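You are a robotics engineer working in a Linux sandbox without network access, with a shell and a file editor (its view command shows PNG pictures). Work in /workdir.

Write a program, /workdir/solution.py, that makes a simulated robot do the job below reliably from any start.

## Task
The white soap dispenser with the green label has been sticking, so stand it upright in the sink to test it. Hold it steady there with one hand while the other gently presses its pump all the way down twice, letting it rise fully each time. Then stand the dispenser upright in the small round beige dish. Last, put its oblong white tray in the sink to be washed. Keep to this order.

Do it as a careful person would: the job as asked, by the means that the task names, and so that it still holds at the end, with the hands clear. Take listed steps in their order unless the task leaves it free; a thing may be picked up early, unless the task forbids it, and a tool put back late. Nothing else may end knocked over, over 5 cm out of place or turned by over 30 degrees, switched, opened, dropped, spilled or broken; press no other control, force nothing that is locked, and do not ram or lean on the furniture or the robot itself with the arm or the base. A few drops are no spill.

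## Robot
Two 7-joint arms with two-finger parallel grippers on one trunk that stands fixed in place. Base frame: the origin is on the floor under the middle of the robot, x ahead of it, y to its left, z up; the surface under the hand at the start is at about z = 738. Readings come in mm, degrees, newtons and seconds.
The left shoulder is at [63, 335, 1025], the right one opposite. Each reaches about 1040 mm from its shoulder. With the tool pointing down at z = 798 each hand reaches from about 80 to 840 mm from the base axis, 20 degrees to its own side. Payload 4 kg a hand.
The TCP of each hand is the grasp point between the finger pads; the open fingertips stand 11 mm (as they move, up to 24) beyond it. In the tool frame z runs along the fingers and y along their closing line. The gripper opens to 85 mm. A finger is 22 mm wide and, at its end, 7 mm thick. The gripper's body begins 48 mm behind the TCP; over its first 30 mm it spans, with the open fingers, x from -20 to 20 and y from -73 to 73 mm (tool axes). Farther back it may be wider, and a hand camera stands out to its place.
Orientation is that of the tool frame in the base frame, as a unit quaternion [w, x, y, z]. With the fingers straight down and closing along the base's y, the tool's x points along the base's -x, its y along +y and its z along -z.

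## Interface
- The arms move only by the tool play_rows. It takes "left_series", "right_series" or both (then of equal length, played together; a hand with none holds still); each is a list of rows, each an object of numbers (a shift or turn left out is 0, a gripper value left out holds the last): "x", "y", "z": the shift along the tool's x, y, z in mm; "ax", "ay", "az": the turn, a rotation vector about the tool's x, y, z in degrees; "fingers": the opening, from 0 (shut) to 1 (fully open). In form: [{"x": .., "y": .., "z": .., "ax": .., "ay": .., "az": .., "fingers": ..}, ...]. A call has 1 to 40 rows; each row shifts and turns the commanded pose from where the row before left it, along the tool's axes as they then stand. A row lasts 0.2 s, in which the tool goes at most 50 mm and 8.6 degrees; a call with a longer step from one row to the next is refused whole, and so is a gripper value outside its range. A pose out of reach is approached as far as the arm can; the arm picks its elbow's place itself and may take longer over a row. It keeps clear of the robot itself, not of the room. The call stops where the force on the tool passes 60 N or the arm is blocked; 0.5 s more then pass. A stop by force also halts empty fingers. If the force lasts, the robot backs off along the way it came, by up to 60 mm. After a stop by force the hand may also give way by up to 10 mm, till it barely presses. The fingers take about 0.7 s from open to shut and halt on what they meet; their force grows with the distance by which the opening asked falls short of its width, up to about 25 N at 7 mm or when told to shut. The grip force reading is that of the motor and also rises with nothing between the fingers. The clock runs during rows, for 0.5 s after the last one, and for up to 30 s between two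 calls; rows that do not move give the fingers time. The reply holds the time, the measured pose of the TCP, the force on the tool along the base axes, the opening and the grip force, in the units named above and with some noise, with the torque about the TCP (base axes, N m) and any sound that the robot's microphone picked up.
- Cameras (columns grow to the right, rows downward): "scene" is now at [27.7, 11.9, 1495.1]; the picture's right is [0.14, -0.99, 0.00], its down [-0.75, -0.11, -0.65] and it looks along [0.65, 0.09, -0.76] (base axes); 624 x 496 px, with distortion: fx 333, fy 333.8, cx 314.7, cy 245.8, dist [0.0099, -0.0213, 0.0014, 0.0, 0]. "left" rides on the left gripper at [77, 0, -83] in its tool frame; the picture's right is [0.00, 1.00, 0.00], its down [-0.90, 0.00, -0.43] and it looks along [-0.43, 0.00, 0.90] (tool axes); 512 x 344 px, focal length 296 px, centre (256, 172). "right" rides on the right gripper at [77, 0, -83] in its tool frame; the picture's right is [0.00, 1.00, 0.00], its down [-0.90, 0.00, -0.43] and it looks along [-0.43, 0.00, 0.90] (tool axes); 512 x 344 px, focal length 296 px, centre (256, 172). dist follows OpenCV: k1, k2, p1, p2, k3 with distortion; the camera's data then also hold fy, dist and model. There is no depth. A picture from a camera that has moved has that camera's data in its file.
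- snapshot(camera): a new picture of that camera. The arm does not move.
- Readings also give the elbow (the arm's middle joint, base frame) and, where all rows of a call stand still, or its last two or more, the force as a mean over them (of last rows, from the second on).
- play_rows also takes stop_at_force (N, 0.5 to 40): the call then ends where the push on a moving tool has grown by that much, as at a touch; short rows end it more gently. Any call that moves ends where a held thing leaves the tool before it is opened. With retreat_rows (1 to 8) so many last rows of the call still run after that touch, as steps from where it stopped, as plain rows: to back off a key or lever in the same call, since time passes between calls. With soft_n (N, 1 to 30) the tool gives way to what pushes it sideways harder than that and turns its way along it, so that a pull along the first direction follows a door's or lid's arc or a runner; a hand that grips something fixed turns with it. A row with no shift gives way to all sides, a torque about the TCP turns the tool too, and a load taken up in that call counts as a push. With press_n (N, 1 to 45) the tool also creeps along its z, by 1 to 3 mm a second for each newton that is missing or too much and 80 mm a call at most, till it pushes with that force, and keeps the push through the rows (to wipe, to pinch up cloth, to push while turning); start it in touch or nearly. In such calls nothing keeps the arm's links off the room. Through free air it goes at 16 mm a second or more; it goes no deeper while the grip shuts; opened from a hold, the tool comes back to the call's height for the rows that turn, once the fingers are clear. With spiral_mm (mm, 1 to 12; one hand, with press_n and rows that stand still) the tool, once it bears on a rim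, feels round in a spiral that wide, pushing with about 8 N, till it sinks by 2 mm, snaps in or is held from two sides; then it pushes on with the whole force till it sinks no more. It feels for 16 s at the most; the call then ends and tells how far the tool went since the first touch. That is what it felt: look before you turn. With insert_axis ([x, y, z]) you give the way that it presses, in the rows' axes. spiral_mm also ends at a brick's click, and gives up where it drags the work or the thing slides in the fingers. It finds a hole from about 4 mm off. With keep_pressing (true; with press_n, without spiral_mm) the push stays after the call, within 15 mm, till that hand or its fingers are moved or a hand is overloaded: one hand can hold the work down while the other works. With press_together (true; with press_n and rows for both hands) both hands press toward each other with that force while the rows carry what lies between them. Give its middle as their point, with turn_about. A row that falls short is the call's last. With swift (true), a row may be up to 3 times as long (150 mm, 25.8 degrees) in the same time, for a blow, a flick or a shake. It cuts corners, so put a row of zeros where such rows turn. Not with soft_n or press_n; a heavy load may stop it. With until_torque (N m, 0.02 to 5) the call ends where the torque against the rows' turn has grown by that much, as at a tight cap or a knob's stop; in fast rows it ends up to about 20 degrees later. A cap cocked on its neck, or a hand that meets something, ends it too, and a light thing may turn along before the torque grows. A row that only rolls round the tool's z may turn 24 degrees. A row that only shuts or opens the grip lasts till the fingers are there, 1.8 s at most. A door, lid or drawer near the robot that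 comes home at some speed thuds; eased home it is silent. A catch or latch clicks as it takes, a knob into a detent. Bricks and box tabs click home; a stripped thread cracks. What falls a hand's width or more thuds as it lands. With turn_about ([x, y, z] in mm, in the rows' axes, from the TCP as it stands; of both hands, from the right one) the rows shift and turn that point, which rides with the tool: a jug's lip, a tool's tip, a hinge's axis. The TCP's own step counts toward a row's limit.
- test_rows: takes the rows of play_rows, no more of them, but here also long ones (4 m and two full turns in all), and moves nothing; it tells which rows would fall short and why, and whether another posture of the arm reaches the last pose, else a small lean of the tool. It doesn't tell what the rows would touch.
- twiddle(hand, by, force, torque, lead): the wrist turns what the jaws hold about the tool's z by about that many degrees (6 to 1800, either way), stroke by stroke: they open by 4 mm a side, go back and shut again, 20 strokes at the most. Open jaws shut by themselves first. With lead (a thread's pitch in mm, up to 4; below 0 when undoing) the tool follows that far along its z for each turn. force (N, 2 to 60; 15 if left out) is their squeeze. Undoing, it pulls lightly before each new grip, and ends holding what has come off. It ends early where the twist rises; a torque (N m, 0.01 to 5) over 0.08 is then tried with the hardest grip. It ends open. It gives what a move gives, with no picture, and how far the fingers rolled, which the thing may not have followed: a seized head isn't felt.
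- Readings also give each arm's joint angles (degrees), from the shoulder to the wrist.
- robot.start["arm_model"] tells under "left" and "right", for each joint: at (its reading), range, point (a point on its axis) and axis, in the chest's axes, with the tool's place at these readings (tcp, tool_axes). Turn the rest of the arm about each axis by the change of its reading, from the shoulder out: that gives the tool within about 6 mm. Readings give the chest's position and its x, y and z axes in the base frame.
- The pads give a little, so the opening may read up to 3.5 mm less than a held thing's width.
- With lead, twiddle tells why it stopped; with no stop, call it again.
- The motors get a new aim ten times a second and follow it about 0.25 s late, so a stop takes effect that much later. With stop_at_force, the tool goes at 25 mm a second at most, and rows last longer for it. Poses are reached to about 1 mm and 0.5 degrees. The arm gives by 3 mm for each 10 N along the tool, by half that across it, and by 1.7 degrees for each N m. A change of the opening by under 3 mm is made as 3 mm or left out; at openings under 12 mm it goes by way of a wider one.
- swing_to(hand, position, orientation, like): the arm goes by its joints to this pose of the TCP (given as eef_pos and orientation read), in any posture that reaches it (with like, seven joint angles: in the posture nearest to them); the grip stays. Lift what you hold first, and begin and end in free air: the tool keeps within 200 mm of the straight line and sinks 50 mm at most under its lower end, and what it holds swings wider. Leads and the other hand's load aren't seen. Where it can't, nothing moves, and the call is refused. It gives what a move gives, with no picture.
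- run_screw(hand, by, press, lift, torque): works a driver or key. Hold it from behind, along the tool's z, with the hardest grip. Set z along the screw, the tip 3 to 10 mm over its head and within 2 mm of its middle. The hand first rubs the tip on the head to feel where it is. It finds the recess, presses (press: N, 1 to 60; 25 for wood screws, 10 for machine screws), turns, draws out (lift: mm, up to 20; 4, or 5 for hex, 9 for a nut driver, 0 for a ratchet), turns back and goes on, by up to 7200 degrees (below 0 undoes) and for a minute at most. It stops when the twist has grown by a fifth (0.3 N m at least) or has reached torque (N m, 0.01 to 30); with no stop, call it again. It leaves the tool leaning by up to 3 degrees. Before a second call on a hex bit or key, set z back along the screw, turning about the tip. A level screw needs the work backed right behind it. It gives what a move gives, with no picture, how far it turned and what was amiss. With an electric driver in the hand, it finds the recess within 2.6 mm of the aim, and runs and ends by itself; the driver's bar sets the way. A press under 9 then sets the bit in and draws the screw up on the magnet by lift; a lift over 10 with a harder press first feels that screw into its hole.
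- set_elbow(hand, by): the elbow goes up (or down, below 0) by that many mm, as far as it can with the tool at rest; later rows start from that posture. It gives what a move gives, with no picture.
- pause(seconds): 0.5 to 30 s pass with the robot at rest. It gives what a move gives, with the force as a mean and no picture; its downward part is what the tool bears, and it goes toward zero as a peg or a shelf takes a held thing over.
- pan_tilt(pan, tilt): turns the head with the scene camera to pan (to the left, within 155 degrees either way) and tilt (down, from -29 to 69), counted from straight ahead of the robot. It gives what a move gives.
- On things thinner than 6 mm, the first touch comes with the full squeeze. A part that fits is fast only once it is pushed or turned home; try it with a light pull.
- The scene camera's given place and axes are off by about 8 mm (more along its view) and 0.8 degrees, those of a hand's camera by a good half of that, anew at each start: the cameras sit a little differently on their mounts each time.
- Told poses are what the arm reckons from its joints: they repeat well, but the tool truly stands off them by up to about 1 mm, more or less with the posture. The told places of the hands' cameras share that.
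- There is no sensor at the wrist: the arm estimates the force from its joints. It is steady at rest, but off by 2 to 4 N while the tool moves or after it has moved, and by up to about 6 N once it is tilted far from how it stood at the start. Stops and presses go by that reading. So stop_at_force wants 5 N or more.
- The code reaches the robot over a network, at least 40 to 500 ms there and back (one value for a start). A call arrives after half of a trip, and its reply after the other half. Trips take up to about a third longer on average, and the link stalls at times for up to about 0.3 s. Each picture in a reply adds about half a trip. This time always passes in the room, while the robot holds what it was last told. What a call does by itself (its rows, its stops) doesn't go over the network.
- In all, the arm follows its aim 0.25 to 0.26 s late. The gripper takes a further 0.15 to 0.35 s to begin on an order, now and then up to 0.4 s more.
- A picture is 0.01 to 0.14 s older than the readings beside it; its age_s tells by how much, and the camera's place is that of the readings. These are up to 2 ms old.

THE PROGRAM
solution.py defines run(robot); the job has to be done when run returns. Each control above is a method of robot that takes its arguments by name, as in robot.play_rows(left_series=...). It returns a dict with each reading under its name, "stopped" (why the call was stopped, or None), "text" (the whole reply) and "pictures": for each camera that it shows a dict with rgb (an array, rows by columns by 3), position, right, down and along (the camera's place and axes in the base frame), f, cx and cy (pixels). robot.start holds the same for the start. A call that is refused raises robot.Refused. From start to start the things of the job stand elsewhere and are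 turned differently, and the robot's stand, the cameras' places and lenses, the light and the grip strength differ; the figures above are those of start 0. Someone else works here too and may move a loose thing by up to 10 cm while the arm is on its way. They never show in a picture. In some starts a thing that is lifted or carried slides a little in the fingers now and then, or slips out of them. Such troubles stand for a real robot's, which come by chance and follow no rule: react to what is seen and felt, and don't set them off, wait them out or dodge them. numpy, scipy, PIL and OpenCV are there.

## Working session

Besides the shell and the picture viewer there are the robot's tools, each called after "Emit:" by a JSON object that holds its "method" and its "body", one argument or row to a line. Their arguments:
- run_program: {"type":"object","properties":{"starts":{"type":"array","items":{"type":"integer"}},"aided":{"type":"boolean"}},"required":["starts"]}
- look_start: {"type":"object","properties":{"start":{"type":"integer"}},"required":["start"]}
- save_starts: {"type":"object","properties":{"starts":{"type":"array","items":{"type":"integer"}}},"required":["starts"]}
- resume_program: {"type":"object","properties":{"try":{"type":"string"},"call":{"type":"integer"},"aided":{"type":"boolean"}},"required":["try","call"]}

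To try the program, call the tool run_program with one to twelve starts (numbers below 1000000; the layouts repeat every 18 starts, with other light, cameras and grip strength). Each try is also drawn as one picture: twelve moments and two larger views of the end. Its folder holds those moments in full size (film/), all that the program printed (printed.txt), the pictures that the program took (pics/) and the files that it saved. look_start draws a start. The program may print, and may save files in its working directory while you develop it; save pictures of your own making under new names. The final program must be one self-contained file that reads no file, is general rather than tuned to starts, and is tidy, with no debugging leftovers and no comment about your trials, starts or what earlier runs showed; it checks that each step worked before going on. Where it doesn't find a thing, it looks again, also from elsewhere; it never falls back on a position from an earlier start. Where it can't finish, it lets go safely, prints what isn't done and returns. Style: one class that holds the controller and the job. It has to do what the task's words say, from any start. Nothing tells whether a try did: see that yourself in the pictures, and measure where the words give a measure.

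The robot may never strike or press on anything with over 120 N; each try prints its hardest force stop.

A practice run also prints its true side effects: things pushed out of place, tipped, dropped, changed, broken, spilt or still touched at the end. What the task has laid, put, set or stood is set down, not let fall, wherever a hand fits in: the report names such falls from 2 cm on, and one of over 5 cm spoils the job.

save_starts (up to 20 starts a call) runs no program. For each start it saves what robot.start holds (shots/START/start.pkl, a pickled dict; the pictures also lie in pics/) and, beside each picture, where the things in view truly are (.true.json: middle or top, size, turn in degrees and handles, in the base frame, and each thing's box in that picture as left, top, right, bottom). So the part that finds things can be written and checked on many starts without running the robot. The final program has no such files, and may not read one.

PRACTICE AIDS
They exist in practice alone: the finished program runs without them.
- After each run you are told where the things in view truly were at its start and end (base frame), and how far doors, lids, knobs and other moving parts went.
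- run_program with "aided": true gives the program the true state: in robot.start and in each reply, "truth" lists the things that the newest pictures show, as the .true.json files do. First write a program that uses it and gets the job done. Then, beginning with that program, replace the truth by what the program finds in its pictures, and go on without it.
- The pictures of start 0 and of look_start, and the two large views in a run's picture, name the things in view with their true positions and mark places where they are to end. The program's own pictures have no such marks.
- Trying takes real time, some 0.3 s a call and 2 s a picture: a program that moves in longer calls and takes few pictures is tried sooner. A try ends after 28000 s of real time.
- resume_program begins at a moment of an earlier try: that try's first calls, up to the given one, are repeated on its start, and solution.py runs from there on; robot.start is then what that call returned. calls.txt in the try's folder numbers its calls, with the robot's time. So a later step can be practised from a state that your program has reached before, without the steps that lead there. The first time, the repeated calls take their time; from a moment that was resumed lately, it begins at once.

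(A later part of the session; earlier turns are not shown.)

View /workdir/view/a.png

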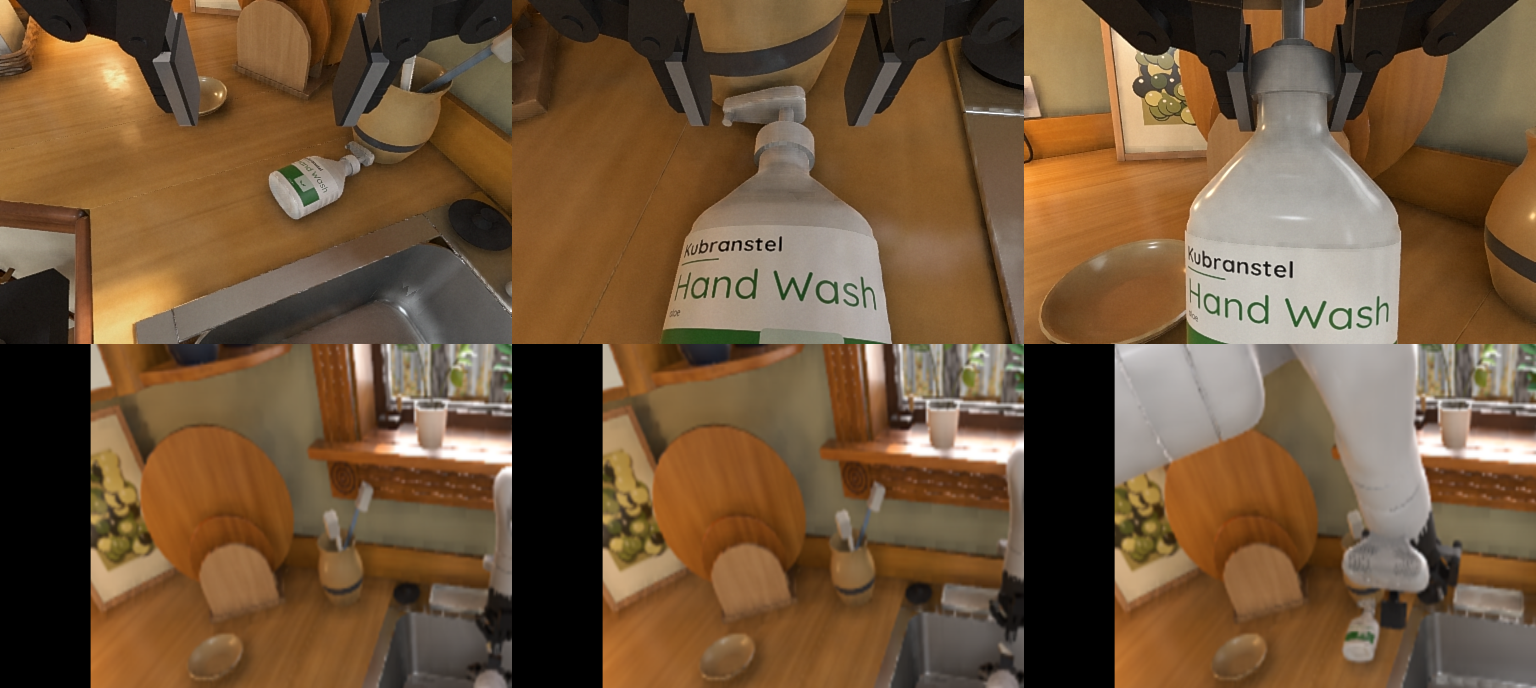

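```bash
cd /workdir; wc -l dev/vis.py dev/job.py dev/dbg.py; cat dev/job.py
```

```text
  321 dev/vis.py
  583 dev/job.py
   40 dev/dbg.py
  944 total


class Job:
    """The controller and the job. A step that goes wrong raises RuntimeError and is tried anew."""

    def __init__(self, robot):
        self.robot = robot
        self.readings = dict(robot.start)
        self.mounts = {}
        self.sink = self.dish = None
        self.dispenser = None  # its pose while it stands
        self.grip = None  # its axes in the tool frame while it is held
        self.held = None
        self.pump_up = None  # the right hand's view of the pump before a stroke
        self.strokes = self.bumps = 0

    def run(self):
        steps = [("find the sink and the dish", self.survey),
                 ("stand the dispenser in the sink", self.stand_in_sink),
                 ("press the pump twice", self.test_pump),
                 ("stand the dispenser in the dish", self.stand_in_dish),
                 ("put the tray in the sink", self.put_tray_in_sink),
                 ("take the left hand clear", self.park_left)]
        for index, (name, step) in enumerate(steps):
            if not self.attempt(name, step, tries=10):
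                self.let_go_safely()
                print("Not done: " + "; ".join(name for name, _ in steps[index:]) + ".")
                return
        print("The job is done.")

    def attempt(self, name, step, tries):
        for _ in range(tries):
            try:
                step()
                return True
            except (RuntimeError, self.robot.Refused) as trouble:
                print(f"Trying to {name}: {trouble}.")
            if self.bumps > 2:
                break
        return False

    def let_go_safely(self):
        self.attempt("take the right hand clear", self.park_right, tries=2)
        self.attempt("set down what is held", self.unload, tries=2)
        self.attempt("take the left hand clear", self.withdraw, tries=2)

    def unload(self):
        """Lower what is still held onto the sink's floor, by touch alone."""
        if self.held:
            spot, axes = self.sink_pose()
            self.travel(spot + 55 * UP, axes, pace=22)
            self.lower_to(spot[2])
            self.held = None

    # Moving

    def pose(self, hand):
        w, x, y, z = self.readings[hand + "_orientation"]
        return (np.array(self.readings[hand + "_eef_pos"], float),
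                Rotation.from_quat([x, y, z, w]).as_matrix())

    def height(self, hand):
        return self.readings[hand + "_eef_pos"][2]

    def gap(self, hand):
        return self.readings[hand + "_finger_gap"]

    @property
    def facing(self):
        return yaw_of(self.sink["axes"])

    def by_sink(self, x, y, height):
        """The point that lies so far behind and left of the drain, at this height."""
        return at_height(self.sink["position"] + turn("z", self.facing) @ [x, y, 0], height)

    def sink_pose(self):
        """The left hand's pose when what it holds rests on the sink's floor."""
        if self.held == "tray":
            return self.by_sink(-35, 155, SINK_FLOOR + TRAY_GRIP), pinch(self.facing, 7, 5)
        azimuth = self.azimuth_in_sink(-np.sign(self.grip[1, 0]))
        return self.by_sink(85, 100, SINK_FLOOR + COLLAR_HEIGHT), aim(azimuth, COLLAR_PITCH)

    def azimuth_in_sink(self, side):
        """The way of the left fingers in the sink, turned a little left (1) or right (-1)."""
        return self.facing - 15 + 10 * side

    def take_reply(self, reply, may_stop=False):
        """Keep a move's readings and check its outcome. True if it stopped, as it may."""
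        self.readings.update(reply)
        if self.held and self.gap("left") < 2:
            lost, self.held = self.held, None
            raise RuntimeError(f"the {lost} slipped out of the fingers")
        if reply["stopped"] and not may_stop:
            self.bumps += 1
            raise RuntimeError(reply["stopped"])
        return bool(reply["stopped"])

    def play(self, hand, rows, **options):
        """Play the rows. True if they ended at a touch that was asked for."""
        for first in range(0, len(rows), 40):
            reply = self.robot.play_rows(**{hand + "_series": rows[first:first + 40]}, **options)
            if self.take_reply(reply, may_stop="stop_at_force" in options):
                return True
        return False

    def move(self, hand, *poses, pace=35, opening=None, **options):
        """Go straight through the poses, by pace mm a row, with these options of play_rows."""
        position, axes = self.pose(hand)
        rows = []
        for goal, goal_axes in poses:
            twist = Rotation.from_matrix(axes.T @ goal_axes).as_rotvec(degrees=True)
            shift = goal - position
            count = int(1 + max(np.linalg.norm(shift) / pace, np.linalg.norm(twist) / 7.5))
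            for _ in range(count):
                values = [*axes.T @ shift / count, *twist / count]
                rows.append(dict(zip(("x", "y", "z", "ax", "ay", "az"), map(float, values))))
                axes = axes @ spin(twist / count)
            position = goal
        if opening is not None:
            rows[0]["fingers"] = opening / FULL_OPENING
        touched = self.play(hand, rows, **options)
        if not touched and np.linalg.norm(self.pose(hand)[0] - position) > 10:
            raise RuntimeError(f"the {hand} hand fell short of its goal")

    def shift(self, hand, by, **options):
        position, axes = self.pose(hand)
        self.move(hand, (position + by, axes), **options)

    def travel(self, goal, axes, **options):
        """Take the left hand up over the things, across and down to a pose."""
        position, now = self.pose("left")
        level = CARRY_HEIGHT if apart(position, goal) > 30 else goal[2]
        over = [at_height(end, max(end[2], level)) for end in (position, goal)]
        self.move("left", (over[0], now), (over[1], axes), (goal, axes), **options)

    def set_fingers(self, hand, opening):
        self.play(hand, [{"fingers": opening / FULL_OPENING}])

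    def lower_to(self, height):
        """Lower the left hand till its load bears on something. True if that is at this height."""
        for _ in range(4):
            before = self.height("left")
            self.shift("left", (height - 10 - before) * UP, pace=3, stop_at_force=6)
            if self.height("left") < height + 3 or self.height("left") > before - 2:
                break
        return -5 < self.height("left") - height < 12

    def withdraw(self):
        """Open the empty left hand and back it away from what it held."""
        position, axes = self.pose("left")
        from_above = axes[2, 2] < -0.7
        if self.held or position[2] > (1020 if from_above else 1120):
            return
        if from_above:
            self.set_fingers("left", WALL_OPENING)
            self.shift("left", -70 * axes[:, 2], pace=15)
        else:
            self.set_fingers("left", COLLAR_OPENING)
            self.move("left", *(station(k, position, axes) for k in (2, 1)), pace=15)

    def park_left(self, posture=FROM_FRONT):
        """Take the empty left hand up and back, and swing the arm into this posture."""
        self.withdraw()
        position, axes = self.pose("left")
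        alike = max((FROM_FRONT, FROM_ABOVE), key=lambda other: np.trace(axes.T @ other["axes"]))
        self.move("left", (at_height(position, max(position[2], 1030)), axes),
                  (LEFT_REST, alike["axes"]))
        orientation = np.roll(Rotation.from_matrix(posture["axes"]).as_quat(), 1).tolist()
        self.take_reply(self.robot.swing_to(hand="left", position=LEFT_REST.tolist(),
                                            orientation=orientation, like=posture["joints"]))

    def park_right(self):
        position, axes = self.pose("right")
        if position[2] < 1090:
            self.move("right", (at_height(position, max(position[2], OVER_PUMP)), axes),
                      (self.by_sink(10, 20, 1100), axes), pace=20)
        self.move("right", (RIGHT_REST, aim(-10, 90)))

    # Seeing

    def view(self, camera):
        """A new view; a hand's is set right by its camera's mount and has the fingers hidden."""
        picture = self.robot.snapshot(camera=camera)["pictures"][camera]
        origin = np.array(picture["position"], float)
        axes = np.column_stack([picture[name] for name in ("right", "down", "along")])
        if camera == "scene":
            return make_view(picture, origin, axes)
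        tool_axes = axes @ CAMERA_AXES.T
        tool = origin - tool_axes @ CAMERA_PLACE
        place, mount = self.mounts[camera]
        view = make_view(picture, tool + tool_axes @ place, tool_axes @ mount)
        hide(view, fingers(self.gap(camera)), tool, tool_axes)
        return view

    def measure_mount(self, hand):
        """Find how a hand's camera truly sits from where it sees the open finger pads."""
        picture = self.robot.snapshot(camera=hand)["pictures"][hand]
        pads = see(make_view(picture, CAMERA_PLACE, CAMERA_AXES), PADS, np.zeros(3), (12, 12, 12),
                   spread=(4, 4, 4, 0.5, 0.5, 0.5))
        shift, axes = (pads["position"], pads["axes"]) if pads else (np.zeros(3), np.eye(3))
        self.mounts[hand] = axes.T @ (CAMERA_PLACE - shift), axes.T @ CAMERA_AXES

    def survey(self):
        for hand in ("left", "right"):
            self.measure_mount(hand)
        for gaze in (None, (10, 50), (35, 50), (-10, 50)):
            if gaze:
                self.readings.update(self.robot.pan_tilt(pan=gaze[0], tilt=gaze[1]))
            view = self.view("scene")
            if not self.sink:
                self.sink = see(view, SINK, np.array([550, -100, SINK_FLOOR]), (160, 260, 10),
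                                score=0.62, spread=(20, 20, 6, 0.7, 0.7, 3))
            if self.sink:
                self.dish = see(view, DISH, self.by_sink(-60, 680, COUNTER), (280, 280, 0),
                                seen=0.7, spread=(20, 20, 12, 0, 0, 0))
            if self.dish:
                self.park_right()
                return
        raise RuntimeError("the dish was not seen" if self.sink else "the sink was not seen")

    # Taking the dispenser

    def find_dispenser(self):
        """Look over the deck, the sink and the counter; stand the dispenser up if it has fallen."""
        deck = (self.by_sink(235, 190, DECK + TRAY_FLOOR), (60, 260, 0))
        basin = (self.by_sink(0, 120, SINK_FLOOR), (150, 240, 0))
        counter = (self.by_sink(-50, 640, COUNTER + 2), (240, 240, 0))
        looks = [(deck, self.by_sink(30, 180, 1130), aim(self.facing, 45)),
                 (basin, self.by_sink(-40, 160, 1100), aim(self.facing, 85)),
                 (counter, self.by_sink(-110, 370, 1220), aim(self.facing + 70, 75)),
                 (deck, self.by_sink(30, 270, 1150), aim(self.facing - 10, 45)),
                 (basin, self.by_sink(0, 230, 1060), aim(self.facing - 10, 75)),
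                 (counter, self.by_sink(-140, 460, 1200), aim(self.facing + 50, 70))]
        if self.grip is not None:
            below = self.pose("left")[0] - 200 * UP
            looks.sort(key=lambda look: np.linalg.norm(look[0][0] - below))
        self.park_left()
        for (near, span), position, axes in looks:
            self.travel(position, axes)
            view = self.view("left")
            self.dispenser = see(view, DISPENSER, near, span, seen=0.6)
            if not self.dispenser and near[2] < DECK:
                fallen = see_fallen(view, near + HALF_DEPTH * UP, span)
                if fallen:
                    self.take_fallen(fallen)
                    self.stand_in_sink()
            if self.dispenser:
                return
        raise RuntimeError("the dispenser was not seen anywhere")

    def see_dispenser(self, view, span):
        fit = see(view, DISPENSER, self.dispenser["position"], (span, span, 3), score=0.6)
        self.dispenser = fit or self.dispenser
        return bool(fit)

    def collar_pose(self, pumping=False):
        """The grip on the collar, from a side that suits the arm.

        For lifting, the nozzle lies across a finger, which catches it in a slip. For pumping, it
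        points past the fingertips, or the finger would cut the stroke short.
        """
        foot, nozzle = self.dispenser["position"], yaw_of(self.dispenser["axes"])
        if foot[2] < COUNTER - 50:
            side = np.sign(wrap(nozzle - self.azimuth_in_sink(0)))
            azimuth = self.azimuth_in_sink(side if pumping else -side)
        elif apart(foot, self.dish["position"]) < 170:
            azimuth = self.azimuth_to_dish()
        else:
            azimuth = self.facing
        widest = 72 if pumping else 125
        azimuth = nozzle + np.clip(wrap(azimuth - nozzle), -widest, widest)
        return foot + COLLAR_HEIGHT * UP, aim(azimuth, COLLAR_PITCH)

    def take_dispenser(self, pumping=False):
        """Close in on the collar, looking again at each station on the way, and grip it."""
        index = len(COLLAR_STATIONS) - 1
        if not self.dispenser or np.linalg.norm(self.pose("left")[0] - self.collar_pose()[0]) > 55:
            self.find_dispenser()
            index = 0
        from_drain = self.dispenser["position"] - self.sink["position"]
        if from_drain[2] < 50 and from_drain @ heading(self.facing) < 0:
            raise RuntimeError("the dispenser stands too near the sink's front for the hand")
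        for _ in range(10):
            collar, axes = self.collar_pose(pumping)
            self.move("left", station(index, collar, axes), pace=20, opening=COLLAR_OPENING)
            view = self.view("left")
            if not self.see_dispenser(view, 25) and not self.see_dispenser(view, 110):
                self.dispenser = None
                raise RuntimeError("the dispenser is no longer where it was seen")
            if apart(self.dispenser["position"], collar) > 10:
                self.move("left", *(station(k, collar, axes) for k in range(index, -1, -1)))
                index = 0
            elif index < len(COLLAR_STATIONS) - 1:
                index += 1
            else:
                break
        else:
            raise RuntimeError("the dispenser does not stay in one place")
        self.move("left", (self.collar_pose()[0], axes), pace=10)
        self.grip_collar(axes.T @ self.dispenser["axes"])

    def grip_collar(self, grip):
        self.set_fingers("left", 0)
        if not 27 < self.gap("left") < 34:
            self.dispenser = None
            self.set_fingers("left", COLLAR_OPENING)
            raise RuntimeError("the fingers did not close on the dispenser's collar")
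        self.held, self.grip, self.pump_up = "dispenser", grip, None

    def take_fallen(self, fallen):
        """Grip the lying dispenser's collar from above, and lift it to the hand's rest.

        The hand rolls at its rest, the way that its last joint allows, and goes down at a slant,
        which keeps the wrist off the wall cabinets and the sink's sides.
        """
        collar, azimuth = fallen["position"], yaw_of(fallen["axes"][:, 2:])
        slant = (LEFT_REST - collar) / max(apart(LEFT_REST, collar), 200)
        roll = np.clip((azimuth - bearing(collar)) % 360, 10, 350)
        axes = spin(12 * np.cross(UP, slant)) @ aim(bearing(collar) + roll, 90)
        if not in_reach(collar, axes):
            raise RuntimeError("the dispenser has fallen out of reach")
        way = [(LEFT_REST, aim(bearing(LEFT_REST) + part, 90)) for part in np.linspace(30, roll, 4)]
        way += [(at_height(collar + back * slant, height), axes)
                for back, height in ((200, 1050), (100, 990), (0, collar[2] + 50))]
        self.park_left()
        self.move("left", *way, pace=20, opening=COLLAR_OPENING)
        try:
            fallen = see_fallen(self.view("left"), collar, (15, 15, 9),
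                                azimuth + np.arange(-8, 9, 4), dips=(0, 8), score=0.6)
            if not fallen:
                raise RuntimeError("the fallen dispenser is no longer where it was seen")
            collar = fallen["position"] + 2 * UP
            self.move("left", (collar + 40 * UP, axes), (collar, axes), pace=4, stop_at_force=15)
            self.grip_collar(aim(azimuth, 90 + COLLAR_PITCH).T @ fallen["axes"])
        finally:
            for pose in reversed(way):
                self.attempt("come back", lambda: self.move("left", pose, pace=15), tries=2)
        if not self.held:
            raise RuntimeError("the dispenser has fallen again")

    def see_hanging(self, view):
        """The held dispenser's foot from the TCP and its axes, since it may slide and swing."""
        position, axes = self.pose("left")
        ahead, near = np.cross(axes[:, 1], UP), position - 12 * axes @ self.grip[:, 2]
        fits = [see(view, HANGING, near, (3, 3, 18), seen=0.2, score=0.6,
                    spread=(4, 4, 6, 6, 6, 10),
                    leans=[spin(roll * ahead) @ axes @ turn("y", swing) @ self.grip
                           for swing in swings for roll in range(-12, 13, 4)])
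                for swings in ((-32, -24, -16), (-8, 0, 8), (16, 24, 32, 40))]
        if not any(fits):
            raise RuntimeError("the dispenser was not seen in the fingers")
        fit = max(filter(None, fits), key=lambda fit: fit["score"])
        hide(view, HANGING["solids"], fit["position"], fit["axes"])
        return fit["position"] - COLLAR_HEIGHT * fit["axes"][:, 2] - position, fit["axes"]

    def pick_up_dispenser(self):
        """Take and lift the dispenser. If it slides out of the grip, stand it down again."""
        if not self.held:
            self.take_dispenser()
        if not self.dispenser:
            return
        level, self.dispenser = self.dispenser["position"][2], None
        self.shift("left", 50 * UP, pace=10)
        foot, axes = self.see_hanging(self.view("left"))
        if -foot @ axes[:, 2] > COLLAR_HEIGHT + 12:
            self.release_dispenser(self.land_dispenser(level))
            raise RuntimeError("the dispenser slid down in the fingers")

    # Setting it down

    def land_dispenser(self, level):
        """Lower the dispenser, however it hangs, till its foot bears on this level under the hand.

        Gives the place of its foot.
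        """
        foot, axes = self.see_hanging(self.view("left"))
        self.shift("left", -at_height(foot, 0), pace=8)
        if not self.lower_to(level - foot[2] - (BODY[0] @ axes[2]).min()):
            raise RuntimeError("the dispenser did not come down at the right height")
        position = self.pose("left")[0]
        return at_height(position if axes[2, 2] > 0.995 else position + foot, level)

    def release_dispenser(self, foot):
        """Let the dispenser stand, back off below its nozzle and see that it is upright."""
        self.held = None
        collar, axes = foot + COLLAR_HEIGHT * UP, self.pose("left")[1]
        self.set_fingers("left", 42)
        self.move("left", (collar, axes), pace=8)
        self.set_fingers("left", COLLAR_OPENING)
        self.move("left", station(2, collar, axes), pace=10)
        self.dispenser = see(self.view("left"), DISPENSER, foot, (25, 25, 3), score=0.6)
        if not self.dispenser:
            raise RuntimeError("the dispenser is not standing where it was set down")

    def stand_in_sink(self):
        self.pick_up_dispenser()
        spot, axes = self.sink_pose()
        self.travel(spot + 55 * UP, axes, pace=22)
        self.release_dispenser(self.land_dispenser(SINK_FLOOR))

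    # The pump

    def test_pump(self):
        """Hold the dispenser by its collar with the left hand while the right works the pump."""
        self.park_right()
        if not self.held:
            self.take_dispenser(pumping=True)
        if not self.dispenser or np.linalg.norm(self.pose("left")[0] - self.sink_pose()[0]) > 30:
            self.stand_in_sink()
            self.take_dispenser(pumping=True)
        over, axes = at_height(self.pose("left")[0], OVER_PUMP), aim(self.facing - 170, 90)
        self.move("right", (self.by_sink(10, 20, 1100), axes), opening=0)
        self.move("right", (over, axes), pace=15)
        if self.pump_up:
            self.await_rise()
        else:
            self.pump_up = self.view("right")
        while self.strokes < 2:
            self.press_pump()
            self.strokes += 1
            self.move("right", (over, axes), pace=8)
            self.await_rise()
        self.park_right()
        self.held = None
        self.set_fingers("left", COLLAR_OPENING)

    def press_pump(self):
        """Push the pump down in small steps till it sinks no more, and ease off again."""
        self.shift("right", (PUMP_TOUCH + 3 - self.height("right")) * UP, pace=8)
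        free = self.readings["right_contact_force"][2]
        depths, steps, down = [-3.0] * 3, [], False
        while not down and depths[-1] < PUMP_STROKE + 6:
            if self.readings["right_contact_force"][2] - free > 50:
                break
            steps.append(2.0 if depths[-1] > PUMP_STROKE - 6 else 4.0)
            self.play("right", [{"z": steps[-1] / 2}] * 2)
            depths.append(PUMP_TOUCH - self.height("right"))
            down = depths[-1] > PUMP_STROKE - 2 and depths[-1] - depths[-4] < 0.9
        self.play("right", [{"z": -sum(steps) / 10}] * 10)
        if not down and abs(depths[-1] - PUMP_STROKE) > 1.5:
            raise RuntimeError("the pump did not come to its lower stop")

    def await_rise(self):
        """Wait till the pump's head is back where it was before the strokes, and at rest."""
        foot, last = at_height(self.pose("left")[0], SINK_FLOOR), PUMP_STROKE
        for _ in range(15):
            self.readings.update(self.robot.pause(seconds=1))
            sag = pump_sag(self.pump_up, self.view("right"), foot, self.dispenser["axes"])
            if sag < 2.6 and last - sag < 0.3:
                return
            last = sag
        raise RuntimeError("the pump was not seen to rise fully")

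    # The dish

    def azimuth_to_dish(self):
        """Toward the dish from where the left wrist has room before the chest."""
        x, y = self.dish["position"][:2] - [330, 100]
        return np.degrees(np.arctan2(y, x))

    def see_dish(self, view, span, seen):
        fit = see(view, DISH, at_height(self.dish["position"], COUNTER), (span, span, 0), seen,
                  spread=(10, 10, 1, 0, 0, 0))
        self.dish = fit or self.dish
        return bool(fit)

    def sight_dish(self):
        """Look past the held dispenser for the dish, till the nearest look finds it in place."""
        index = 0
        for _ in range(8):
            back, right, aside = DISH_LOOKS[index]
            expected, azimuth = self.dish["position"], self.azimuth_to_dish()
            self.travel(at_height(expected - turn("z", azimuth) @ [back, right, 0], CARRY_HEIGHT),
                        aim(azimuth + aside, 45), pace=22)
            view = self.view("left")
            self.see_hanging(view)
            if not self.see_dish(view, 130, seen=0.35):
                index = (index + 1) % len(DISH_LOOKS)
            elif index > 0 or apart(self.dish["position"], expected) > 30:
                index = 0
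            else:
                return
        raise RuntimeError("the dish was not seen")

    def stand_in_dish(self):
        self.pick_up_dispenser()
        self.sight_dish()
        azimuth, over = self.azimuth_to_dish(), at_height(self.dish["position"], CARRY_HEIGHT)
        self.move("left", (over, aim(azimuth, COLLAR_PITCH)), pace=20)
        foot = self.land_dispenser(DISH_FLOOR)
        view = self.view("left")
        self.see_hanging(view)
        if not self.see_dish(view, 6, seen=0.04) or apart(self.dish["position"], foot) > 15:
            raise RuntimeError("the dish is not under the dispenser")
        self.release_dispenser(foot)
        self.check_dish(azimuth)

    def check_dish(self, azimuth):
        """Draw back and see that the dispenser stands in the middle of the dish."""
        collar, axes = self.collar_pose()[0], aim(azimuth, COLLAR_PITCH)
        self.move("left", station(1, collar, axes), (station(0, collar, axes)[0], aim(azimuth, 50)),
                  pace=15)
        view = self.view("left")
        if not self.see_dispenser(view, 25):
            raise RuntimeError("the dispenser is not standing where it was set down")
        hide(view, DISPENSER["solids"], self.dispenser["position"], self.dispenser["axes"])
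        in_view = self.see_dish(view, 15, seen=0.45)
        if not in_view or apart(self.dish["position"], self.dispenser["position"]) > 15:
            raise RuntimeError("the dispenser is not in the middle of the dish")

    # The tray

    def find_tray(self):
        """Look for the tray on the deck behind the sink, and then in the sink."""
        self.park_left(FROM_ABOVE)
        for y, lean in ((200, -12), (160, 10), (290, -25)):
            self.move("left", (self.by_sink(85, y, 1080), pinch(self.facing, 30, lean)),
                      opening=LOOK_OPENING)
            tray = see(self.view("left"), TRAY, self.by_sink(235, 190, DECK), (70, 220, 0),
                       yaws=self.facing + np.arange(54, 127, 3))
            if tray:
                return tray
        return self.find_tray_in_sink()

    def find_tray_in_sink(self):
        for x, y in ((-20, 170), (20, 80), (20, 250)):
            self.move("left", (self.by_sink(x, y, 1050), pinch(self.facing, 5, -15)),
                      opening=LOOK_OPENING)
            tray = see(self.view("left"), TRAY, self.by_sink(0, y, SINK_FLOOR), (130, 130, 0))
            if tray:
                return tray
        raise RuntimeError("the tray was not seen")

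    def wall_pose(self, tray):
        """The pinch on the middle of the tray's front wall, as upright as the arm can reach it."""
        azimuth = self.facing + wrap(yaw_of(tray["axes"]) - 90 - self.facing, 180)
        wall = tray["position"] - TRAY_WALL * heading(azimuth)
        tip = at_height(wall, DECK + TRAY_GRIP - SHUT_TIP)
        for tilt in range(12, 33, 2):
            axes = pinch(azimuth, tilt, 5)
            if in_reach(tip - SHUT_TIP * axes[:, 2] + 40 * UP, axes, margin=30):
                break
        return tip - SHUT_TIP * axes[:, 2], axes

    def take_tray(self, tray):
        """Close in on the tray's wall, looking again on the way, pinch it and lift the tray."""
        for distance in (90, 35):
            position, axes = self.wall_pose(tray)
            self.move("left", (position - distance * axes[:, 2], axes), pace=20)
            tray = see(self.view("left"), TRAY, tray["position"], (20, 110, 0),
                       yaws=yaw_of(tray["axes"]) + np.arange(-6, 7, 3))
            if not tray or apart(self.wall_pose(tray)[0], position) > 15:
                raise RuntimeError("the tray is no longer where it was seen")
        position, axes = self.wall_pose(tray)
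        self.move("left", (position - 25 * axes[:, 2], axes), pace=4, opening=WALL_OPENING)
        self.move("left", (position, axes), pace=3, stop_at_force=6)
        if self.height("left") > position[2] + 5:
            raise RuntimeError("the fingers met something above the tray's wall")
        self.set_fingers("left", 0)
        if not 2 < self.gap("left") < 8:
            raise RuntimeError("the fingers did not close on the tray's wall")
        self.held = "tray"
        self.shift("left", 40 * UP, pace=10)

    def put_tray_in_sink(self):
        if not self.held:
            tray = self.find_tray()
            if tray["position"][2] < COUNTER - 50:
                return
            self.take_tray(tray)
        spot, axes = self.sink_pose()
        self.move("left", (at_height(spot, max(self.height("left"), DECK + 65)), axes),
                  (spot + 40 * UP, axes), pace=20)
        self.lower_to(spot[2] + 3)
        if self.height("left") > spot[2] + 20:
            raise RuntimeError("the tray did not come down on the sink's floor")
        self.held = None
        self.withdraw()
        self.find_tray_in_sink()


def run(robot):
    Job(robot).run()
```

```bash
cd /workdir; cat dev/vis.py; cat dev/dbg.py; cat dev/res_land.py; ls dev; ls
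```

```text
"""Test the soap dispenser in the sink, stand it in the dish and put its tray in the sink.

Things are found by matching their outlines to the edges in a picture. Lengths are in mm, angles
in degrees; a pose is a position and a matrix whose columns are its axes, in the base frame.
"""

import cv2
import numpy as np
from scipy.spatial.transform import Rotation

UP = np.array([0.0, 0.0, 1.0])

# The robot
FULL_OPENING = 85.0
SHUT_TIP, WRIST = 23.0, 310.0  # the shut fingertips beyond the TCP, the wrist behind it
LEFT_SHOULDER, WRIST_REACH = np.array([63.0, 335.0, 1025.0]), 730.0
CAMERA_PLACE = np.array([77.0, 0.0, -83.0])
CAMERA_AXES = np.array([[0, 1, 0], [-0.9024, 0, -0.431], [-0.431, 0, 0.9024]]).T

# Heights in the kitchen, and sizes of the things
SINK_FLOOR, COUNTER, DECK, DISH_FLOOR = 738.0, 915.0, 919.0, 921.0
PUMP_TOP, PUMP_STROKE, HALF_DEPTH = 165.0, 13.0, 25.0
TRAY_WALL, TRAY_FLOOR = 38.0, 4.0  # its long wall from its middle, its floor's thickness

# Grips and ways; the heights are those of the TCP
COLLAR_HEIGHT, COLLAR_PITCH, COLLAR_OPENING = 118.0, 30.0, 58.0
COLLAR_STATIONS = ((110, 100), (60, 55), (39, 22))  # back and up from the collar, far to near
DISH_LOOKS = ((130, 65, -20), (270, 60, -40), (230, 100, -10), (180, -20, 10))  # back, right, turn
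TRAY_GRIP, WALL_OPENING, LOOK_OPENING = TRAY_FLOOR + 2 + SHUT_TIP, 18.0, 70.0
PUMP_TOUCH = SINK_FLOOR + PUMP_TOP + SHUT_TIP + 0.7
OVER_PUMP, CARRY_HEIGHT = PUMP_TOUCH + 35, 1100.0


def turn(axis, degrees):
    return Rotation.from_euler(axis, degrees, degrees=True).as_matrix()


def spin(vector):
    return Rotation.from_rotvec(vector, degrees=True).as_matrix()


def heading(degrees):
    return turn("z", degrees)[:, 0]


def yaw_of(axes):
    return np.degrees(np.arctan2(axes[1, 0], axes[0, 0]))


def wrap(degrees, period=360):
    return (degrees + period / 2) % period - period / 2


def aim(azimuth, pitch):
    """Tool axes with the fingers toward an azimuth and pitched down, the camera beneath them."""
    return turn("z", azimuth) @ turn("y", 90 + pitch)


def pinch(azimuth, tilt, lean):
    """Tool axes that close along an azimuth, with the wrist tilted back and leant to the left."""
    return turn("z", azimuth) @ turn("y", -tilt) @ aim(-90, 90 - lean)


def apart(a, b):
    return np.linalg.norm((a - b)[:2])


def bearing(point):
    """The azimuth of a point from the left shoulder."""
    return yaw_of((point - LEFT_SHOULDER)[:, None])


def in_reach(position, axes, margin=0):
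    return np.linalg.norm(position - WRIST * axes[:, 2] - LEFT_SHOULDER) < WRIST_REACH - margin


def at_height(point, height):
    return np.array([point[0], point[1], height], float)


def station(index, collar, axes):
    """A pose on the hand's way to the dispenser's collar."""
    back, up = COLLAR_STATIONS[index]
    return collar - back * np.cross(axes[:, 1], UP) + up * UP, axes


# Where the hands rest, and the left arm's postures there for a grip from the front or from above
LEFT_REST, RIGHT_REST = np.array([430.0, 130.0, 1210.0]), np.array([380.0, -280.0, 1220.0])
FROM_FRONT = {"axes": aim(0, 60), "joints": [36, 0, -4, 85, 20, 70, 137]}
FROM_ABOVE = {"axes": pinch(0, 10, 0), "joints": [55, 12, 40, 68, -10, 96, -110]}


# Shapes: convex solids and flat openings, in mm, standing on their origin.

def slab(half_x, half_y, radius, *heights, shift=0.0):
    """Points round a rectangle with rounded corners, at each of the heights."""
    angles = np.radians(np.arange(7.5, 360, 15))
    x = shift + np.sign(np.cos(angles)) * (half_x - radius) + radius * np.cos(angles)
    y = np.sign(np.sin(angles)) * (half_y - radius) + radius * np.sin(angles)
    return np.vstack([np.column_stack([x, y, np.full(len(x), z)]) for z in heights])


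def rod(radius, *heights, shift=0.0):
    return slab(radius, radius, radius, *heights, shift=shift)


def box(xs, ys, zs):
    return np.array([[x, y, z] for x in xs for y in ys for z in zs], float)


BODY = [np.vstack([slab(36.8, 22.2, 21.2, 0), slab(39.8, 25.2, 24.2, 6, 69.7),
                   slab(38.1, 24.2, 23.2, 77.1), slab(34.9, 22.2, 21.2, 81.8), rod(13.8, 104.1)]),
        rod(13.1, 100, 117.5), rod(15.7, 117.1, 131.3)]
PUMP = [np.vstack([slab(11.3, 10.6, 6, 153.9, 164), slab(3, 4.9, 2, 153.9, 164, shift=35.5)]),
        rod(4.3, 131, 154)]
DISPENSER = {"solids": BODY + PUMP, "yaws": np.arange(0, 360, 20)}
HANGING = {"solids": [solid - COLLAR_HEIGHT * UP for solid in DISPENSER["solids"]],
           "yaws": np.arange(-30, 31, 15)}
TRAY = {"solids": [np.vstack([slab(98, 37, 8, 0), slab(100.5, 40, 10, 6, 18.5)])],
        "openings": [slab(96.5, 36, 6, 18)], "yaws": np.arange(0, 180, 3)}
DISH = {"solids": [rod(62.5, 26.5)], "yaws": [0]}
SINK = {"solids": [box((-223, 285), (-413, 411), [181])],
        "openings": [box((-180, 180), (-369, 371), [181]), rod(40, 0)],
        "yaws": np.arange(-12, 13, 1.5)}
PADS = {"solids": [box([11], (44.5 * s, 49.9 * s), (-26.9, 7.7)) for s in (1, -1)],
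        "openings": [box((-9.6, 11), (42.5 * s, 44.5 * s), (-27, 9.1)) for s in (1, -1)],
        "yaws": [0]}


def fingers(gap):
    """Solids that cover a gripper's fingers at this opening, in the tool frame."""
    tip = 11 + 57 * (np.sqrt(1 - ((gap / 2 - 5) / 57) ** 2) - 0.753)
    y = gap / 2
    return [solid * [1, side, 1] for side in (1, -1) for solid in (
        np.vstack([box((-12, 12), (y - 1, y + 8), [tip + 1]),
                   box((-12, 12), (y - 1, y + 16), (tip - 38, tip - 12))]),
        np.vstack([box((-14, 14), (y - 1, y + 28), [tip - 34]), box((-20, 20), (10, 75), [-55])]))]


# Outline matching

DIRECTIONS = 16


def make_view(picture, origin, axes):
    """A picture with its camera and its edge strength for each outward direction."""
    light = np.sqrt(cv2.GaussianBlur(picture["rgb"].astype(np.float32), (0, 0), 0.9) + 8)
    gx, gy = (cv2.Sobel(light, cv2.CV_32F, *d, scale=1 / 8) for d in ((1, 0), (0, 1)))
    size = gx * gx + gy * gy + 1e-4
    edges = []
    for angle in np.arange(DIRECTIONS) * 2 * np.pi / DIRECTIONS:
        fall = -(gx * float(np.cos(angle)) + gy * float(np.sin(angle)))
        fall *= (fall * fall / size) ** 2
        edges.append(np.maximum(fall[..., 2], 0.5 * np.abs(fall).max(axis=2)))
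    return {"origin": origin, "axes": axes, "light": light.mean(axis=2), "edges": np.array(edges),
            "focal": np.array([picture["f"], picture.get("fy", picture["f"])]),
            "centre": np.array([picture["cx"], picture["cy"]]) - 0.5,
            "dist": picture.get("dist"), "hidden": np.zeros(light.shape[:2], np.uint8)}


def project(view, points):
    local = (points - view["origin"]) @ view["axes"]
    flat = local[..., :2] / np.maximum(local[..., 2:], 5)
    if view["dist"] is not None:
        square = np.minimum((flat * flat).sum(-1, keepdims=True), 2.5)
        flat = flat * (1 + view["dist"][0] * square + view["dist"][1] * square ** 2)
    return flat * view["focal"] + view["centre"]


def hide(view, solids, position, axes):
    """Mark what these solids cover in the view as not seen."""
    for solid in solids:
        pixels = project(view, solid @ axes.T + position).round().astype(np.int32)
        cover = cv2.fillConvexPoly(np.zeros_like(view["hidden"]), cv2.convexHull(pixels), 1)
        view["hidden"] |= cv2.dilate(cover, np.ones((7, 7), np.uint8))


def outline(view, shape, position, axes, count=160):
    """Points on the shape's outline as the view sees it, and their outward image normals."""
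    solids = len(shape["solids"])
    loops = []
    for part in shape["solids"] + shape.get("openings", []):
        points = part @ axes.T + position
        pixels = project(view, points).astype(np.float32)
        order = cv2.convexHull(pixels, returnPoints=False)[:, 0]
        order = np.append(order, order[0])
        sides = np.diff(pixels[order], axis=0)
        lengths = np.linalg.norm(sides, axis=1) + 1e-6
        loops.append((points[order], pixels[order], sides[:, ::-1] * [1, -1] / lengths[:, None],
                      np.append(0, np.cumsum(lengths))))
    spacing = sum(loop[3][-1] for loop in loops) / count
    found, normals = [], []
    for index, (corners, _, outward, way) in enumerate(loops):
        at = np.arange(spacing / 2, way[-1], spacing)
        points = np.column_stack([np.interp(at, way, corners[:, k]) for k in range(3)])
        free = np.ones(len(at), bool)
        for other, (_, rim, out, _) in enumerate(loops[:solids]):
            if index < solids and other != index:
                offsets = project(view, points)[:, None] - rim[:-1]
                free &= (offsets * out).sum(-1).max(axis=1) > 1
        found.append(points[free])
        normals.append(outward[np.searchsorted(way, at) - 1][free] * (1 if index < solids else -1))
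    return np.vstack(found), np.vstack(normals)


def direction_of(normals):
    angles = np.arctan2(normals[:, 1], normals[:, 0])
    return np.round(angles / (2 * np.pi) * DIRECTIONS).astype(int) % DIRECTIONS


def sharpness(edges):
    return edges / (edges + 0.12)


def edge_offsets(view, points, normals, reach):
    """For each outline point: seen or not, pixels to its edge along the normal, its strength."""
    steps = np.arange(-reach - 0.5, reach + 0.6, 0.5)
    pixels = project(view, points)
    height, width = view["hidden"].shape
    seen = ((pixels > 2) & (pixels < [width - 3, height - 3])).all(axis=1)
    seen[seen] = view["hidden"][tuple(pixels[seen].round().astype(int).T[::-1])] == 0
    line = (pixels[:, None] + steps[:, None] * normals[:, None]).clip(0, [width - 1, height - 1])
    line[..., 1] += height * direction_of(normals)[:, None]
    profile = cv2.remap(view["edges"].reshape(-1, width), line.astype(np.float32), None,
                        cv2.INTER_LINEAR)
    before, here, after = profile[:, :-2], profile[:, 1:-1], profile[:, 2:]
    merit = sharpness(here) * (here >= np.maximum(before, after))
    merit *= np.exp(-0.5 * (steps[1:-1] / reach) ** 2)
    best = np.arange(len(points)), merit.argmax(axis=1)
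    fine = (after - before)[best] / (2 * (2 * here - before - after)[best] + 1e-6)
    offsets = steps[1:-1][best[1]] + 0.5 * fine.clip(-0.5, 0.5)
    return seen, offsets, sharpness(here[best]) * (merit[best] > 0) * seen


def refine(view, shape, position, axes, spread, reach=6):
    """Draw a pose onto the edges; spread is how far it may go (x, y, z in mm, then degrees)."""
    spread = np.array(spread, float)
    moved = np.zeros(6)
    for width in np.maximum([reach, reach, reach / 2, reach / 2, 2, 2], 2):
        points, normals = outline(view, shape, position, axes, 260)
        _, offsets, strength = edge_offsets(view, points, normals, width)
        shifts = [np.broadcast_to(e, points.shape) for e in np.eye(3)]
        shifts += [np.cross(e, points - position) * np.pi / 180 for e in np.eye(3)]
        pixels = project(view, points)
        slopes = np.column_stack([((project(view, points + 0.1 * shift) - pixels) * normals).sum(1)
                                  for shift in shifts]) * 10 * spread
        spacing = np.median(np.linalg.norm(np.diff(pixels, axis=0), axis=1))
        step = np.zeros(6)
        for _ in range(4):
            misses = (offsets - slopes @ step) / (0.35 * width)
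            weighted = slopes.T * (0.1 * min(spacing, 4) * strength / (1 + misses ** 2))
            step = np.linalg.solve(weighted @ slopes + np.eye(6), weighted @ offsets - moved)
        moved += step
        position = position + step[:3] * spread[:3]
        axes = spin(step[3:] * spread[3:]) @ axes
    points, normals = outline(view, shape, position, axes, 260)
    seen, offsets, strength = edge_offsets(view, points, normals, 2)
    support = (np.minimum(strength / 0.6, 1) * np.exp(-0.5 * (offsets / 1.3) ** 2)).sum()
    return {"position": position, "axes": axes, "seen": seen.mean(),
            "score": support / max(seen.sum(), 1),
            "merit": (support + 0.35 * (~seen).sum()) / len(seen)}


def search(view, shape, near, span, yaws=None, spread=(20, 20, 2, 0, 0, 15), leans=(np.eye(3),)):
    """The best pose of the shape within span (x, y, z) of near, among these yaws and leans."""
    turns = [lean @ turn("z", yaw) for lean in leans
             for yaw in (shape["yaws"] if yaws is None else yaws)]
    pixel = np.linalg.norm(near - view["origin"]) / view["focal"][0]
    step = max(3.0, 3 * pixel)
    slack = int(np.ceil(0.6 * step / pixel))
    kernel = np.ones((2 * slack + 1,) * 2, np.uint8)
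    scores = np.array([cv2.dilate(sharpness(e), kernel) for e in view["edges"]])
    scores[:, view["hidden"] > 0] = 0.3
    scores = np.pad(scores, ((0, 0), (1, 1), (1, 1)), constant_values=0.3)
    limit = np.array(scores.shape[:0:-1]) - 1
    grid = box(*(np.arange(-(s // step), s // step + 1) * step for s in span))
    tiles = np.unique(np.round(grid / (30 * step)), axis=0, return_inverse=True)[1].ravel()
    candidates = []
    for tile in range(tiles.max() + 1):
        places = near + grid[tiles == tile]
        anchor = places.mean(axis=0)
        for axes in turns:
            points, normals = outline(view, shape, anchor, axes, 110)
            pixels = project(view, places[:, None] + (points - anchor)) + 1.5
            u, v = pixels.clip(0, limit).astype(int).transpose(2, 0, 1)
            means = scores[direction_of(normals), v, u].mean(axis=1)
            for _ in range(2):
                best = means.argmax()
                candidates.append((means[best], places[best], axes))
                means[np.linalg.norm(places - places[best], axis=1) < 2.5 * step] = 0
    candidates.sort(key=lambda candidate: -candidate[0])
    fits = [refine(view, shape, *pose, spread, slack + 3) for _, *pose in candidates[:8]]
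    return max(fits, key=lambda fit: fit["merit"])


def see(view, shape, near, span, seen=0.45, score=0.68, **options):
    """The shape's pose in the view, or None where too little of its outline is there."""
    fit = search(view, shape, near, span, **options)
    return fit if fit["score"] > score and fit["seen"] > seen else None


def see_fallen(view, near, span, azimuths=range(0, 360, 5), dips=(0,), **options):
    """The pose of the dispenser's collar, if it lies on either flat side near there."""
    leans = [turn("z", azimuth) @ turn("y", 90 + dip) for azimuth in azimuths for dip in dips]
    return see(view, HANGING, near, span, yaws=(90, -90), spread=(20, 20, 5, 3, 3, 10), leans=leans,
               **options)


def sample(view, layer, points):
    pixels = project(view, points).astype(np.float32)
    return cv2.remap(view[layer], pixels[None], None, cv2.INTER_LINEAR)[0]


def pump_sag(before, after, foot, axes):
    """How far the pump's head has sunk between two views; the whole stroke if it is not there."""
    head = box(range(-14, 42), range(-14, 15), [PUMP_TOP]) @ axes.T + foot
    head = head[sample(before, "hidden", head) == 0]
    pattern = sample(before, "light", head)
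    likeness, sag = max((np.corrcoef(pattern, sample(after, "light", head - sag * UP))[0, 1], sag)
                        for sag in np.arange(-4, PUMP_STROKE + 2, 0.25))
    return sag if likeness > 0.85 else PUMP_STROKE


import pickle as _pk
_NAMES = {id(DISPENSER): 'disp', id(TRAY): 'tray', id(DISH): 'dish', id(SINK): 'sink', id(PADS): 'pads', id(HANGING): 'hang'}
_TRUE = {'disp': 'soap dispenser', 'tray': 'soap tray', 'dish': 'spoon dish', 'pump': 'soap dispenser', 'hang': 'soap dispenser'}
class Spy:
    def __init__(s, r): s.r = r; s.Refused = r.Refused; s.start = r.start; s.n = 0; s.f = open('log.txt', 'w'); s.T = {}; s.last = dict(r.start); s.pics = []
    def log(s, *a): s.f.write(' '.join(map(str, a)) + '\n'); s.f.flush()
    def __getattr__(s, name):
        def call(**k):
            rep = getattr(s.r, name)(**k); s.n += 1; s.last.update(rep)
            for t in rep.get('truth', []): s.T[t['name']] = t
            if name == 'snapshot':
                c = k['camera']; p = dict(rep['pictures'][c]); p['rgb'] = cv2.imencode('.png', p['rgb'])[1]
                _pk.dump(dict(pic=p, cam=c, truth=dict(s.T), read={a: b for a, b in s.last.items() if a.startswith(('left_', 'right_'))}), open('s%03d.pkl' % s.n, 'wb')); s.shot = s.n
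                s.log(s.n, 'snap', c)
            else:
                h = 'right' if 'right_series' in k else 'left'
                s.log(s.n, name[:4], h[0], len(k.get(h + '_series', [])), rep['time_s'], rep[h + '_eef_pos'], 'F', rep[h + '_contact_force'], 'gap', rep[h + '_finger_gap'], 'q', np.round(rep[h + '_joint angles']).astype(int).tolist(), (rep['stopped'] or '')[14:70], 'HEARD ' + rep['text'].split('heard')[1][:30] if 'heard' in rep['text'] else '')
            return rep
        return call
_search = search
def search(view, shape, near, span, **k):
    f = _search(view, shape, near, span, **k); n = _NAMES.get(id(shape), '?'); t = _spy.T.get(_TRUE.get(n)); e = ''
    if t: e = 'ERR %s yaw %.0f tilt %s' % ((f['position'] - [*t['centre'][:2], t['foot_top_z'][0]]).round(1).tolist(), wrap(yaw_of(f['axes']) - t['yaw'] - (90 if n == 'tray' else 180), 180 if n == 'tray' else 360), t.get('tilt'))
    if t and n == 'hang': e = 'ERR %s yaw %.0f tilt %s slid %.0f' % ((f['position'] - 50 * f['axes'][:, 2] - t['centre']).round(1).tolist(), wrap(yaw_of(f['axes']) - t['yaw'] - 180), t.get('tilt'), (_spy.last['left_eef_pos'] - f['position']) @ f['axes'][:, 2])
    if n != 'hang' or f['score'] > 0.58: _spy.log('   SEE', n, _spy.shot, f['position'].round(1).tolist(), 'tilt %.0f' % np.degrees(np.arccos(min(1, f['axes'][2, 2]))), 'yaw %.0f score %.2f seen %.2f' % (yaw_of(f['axes']), f['score'], f['seen']), e)
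    _spy.pics.append((_spy.shot, n, f, view['origin'], view['axes'], np.packbits(view['hidden'])))
    return f
_sag = pump_sag
def pump_sag(*a):
    s = _sag(*a); _spy.log('   SAG', _spy.shot, s); return s
def run(robot):
    global _spy
    _spy = Spy(robot)
    import builtins
    def say(*a): _spy.log('#####', *a); builtins.print(_spy.n, *a)
    globals()['print'] = say
    try: Job(_spy).run()
    finally: _pk.dump(_spy.pics, open('fits.pkl', 'wb'))


def run(robot):
    global _spy
    _spy = Spy(robot)
    import builtins
    def say(*a): _spy.log('#####', *a); builtins.print(_spy.n, *a)
    globals()['print'] = say
    j = Job(_spy)
    j.readings.update(_spy.pause(seconds=0.5))
    j.mounts = {h: (CAMERA_PLACE, CAMERA_AXES) for h in ('left', 'right')}
    j.view('scene')
    j.sink = {'position': np.array([(512 if _spy.T['kitchen sink']['top'][0] < 540 else 562), -160, 744.]), 'axes': np.eye(3)}
    j.dish = {'position': np.array([420, 450, 915.]), 'axes': np.eye(3)}
    deck = j.height('left') > 1000
    j.held = 'dispenser'; j.grip = j.pose('left')[1].T @ turn('z', 90 if deck else 54)
    if deck: j.mounts['left'] = CAMERA_PLACE - [-4.3, 0.3, 2.5], CAMERA_AXES
    try:
        j.release_dispenser(j.land_dispenser(923.5 if deck else SINK_FLOOR))
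        if deck: print(j.attempt('sink', j.stand_in_sink, 3))
    finally: _pk.dump(_spy.pics, open('fits.pkl', 'wb'))
dbg.py
e1.py
e2.py
e3.py
e4.py
e5.py
e6.py
geo.py
h1.py
inject.py
job.py
job_022.py
job_027.py
job_033.py
job_040.py
job_v1.py
kin.py
lib0.py
marg.py
mont.py
mont2.py
p1.py
p2.py
p3.py
res_fallen.py
res_land.py
res_more.py
show.py
solution_017.py
solution_020.py
summ.py
t.py
t2.py
tt.py
v1.py
v10.py
v11.py
v2.py
v3.py
v4.py
v5.py
v6.py
v7.py
v8.py
v9.py
vis.py
vis_022.py
vis_027.py
vis_033.py
vis_040.py
vt.py
x1.py
dev
pics
runs
shots
solution.py
start0
view
```

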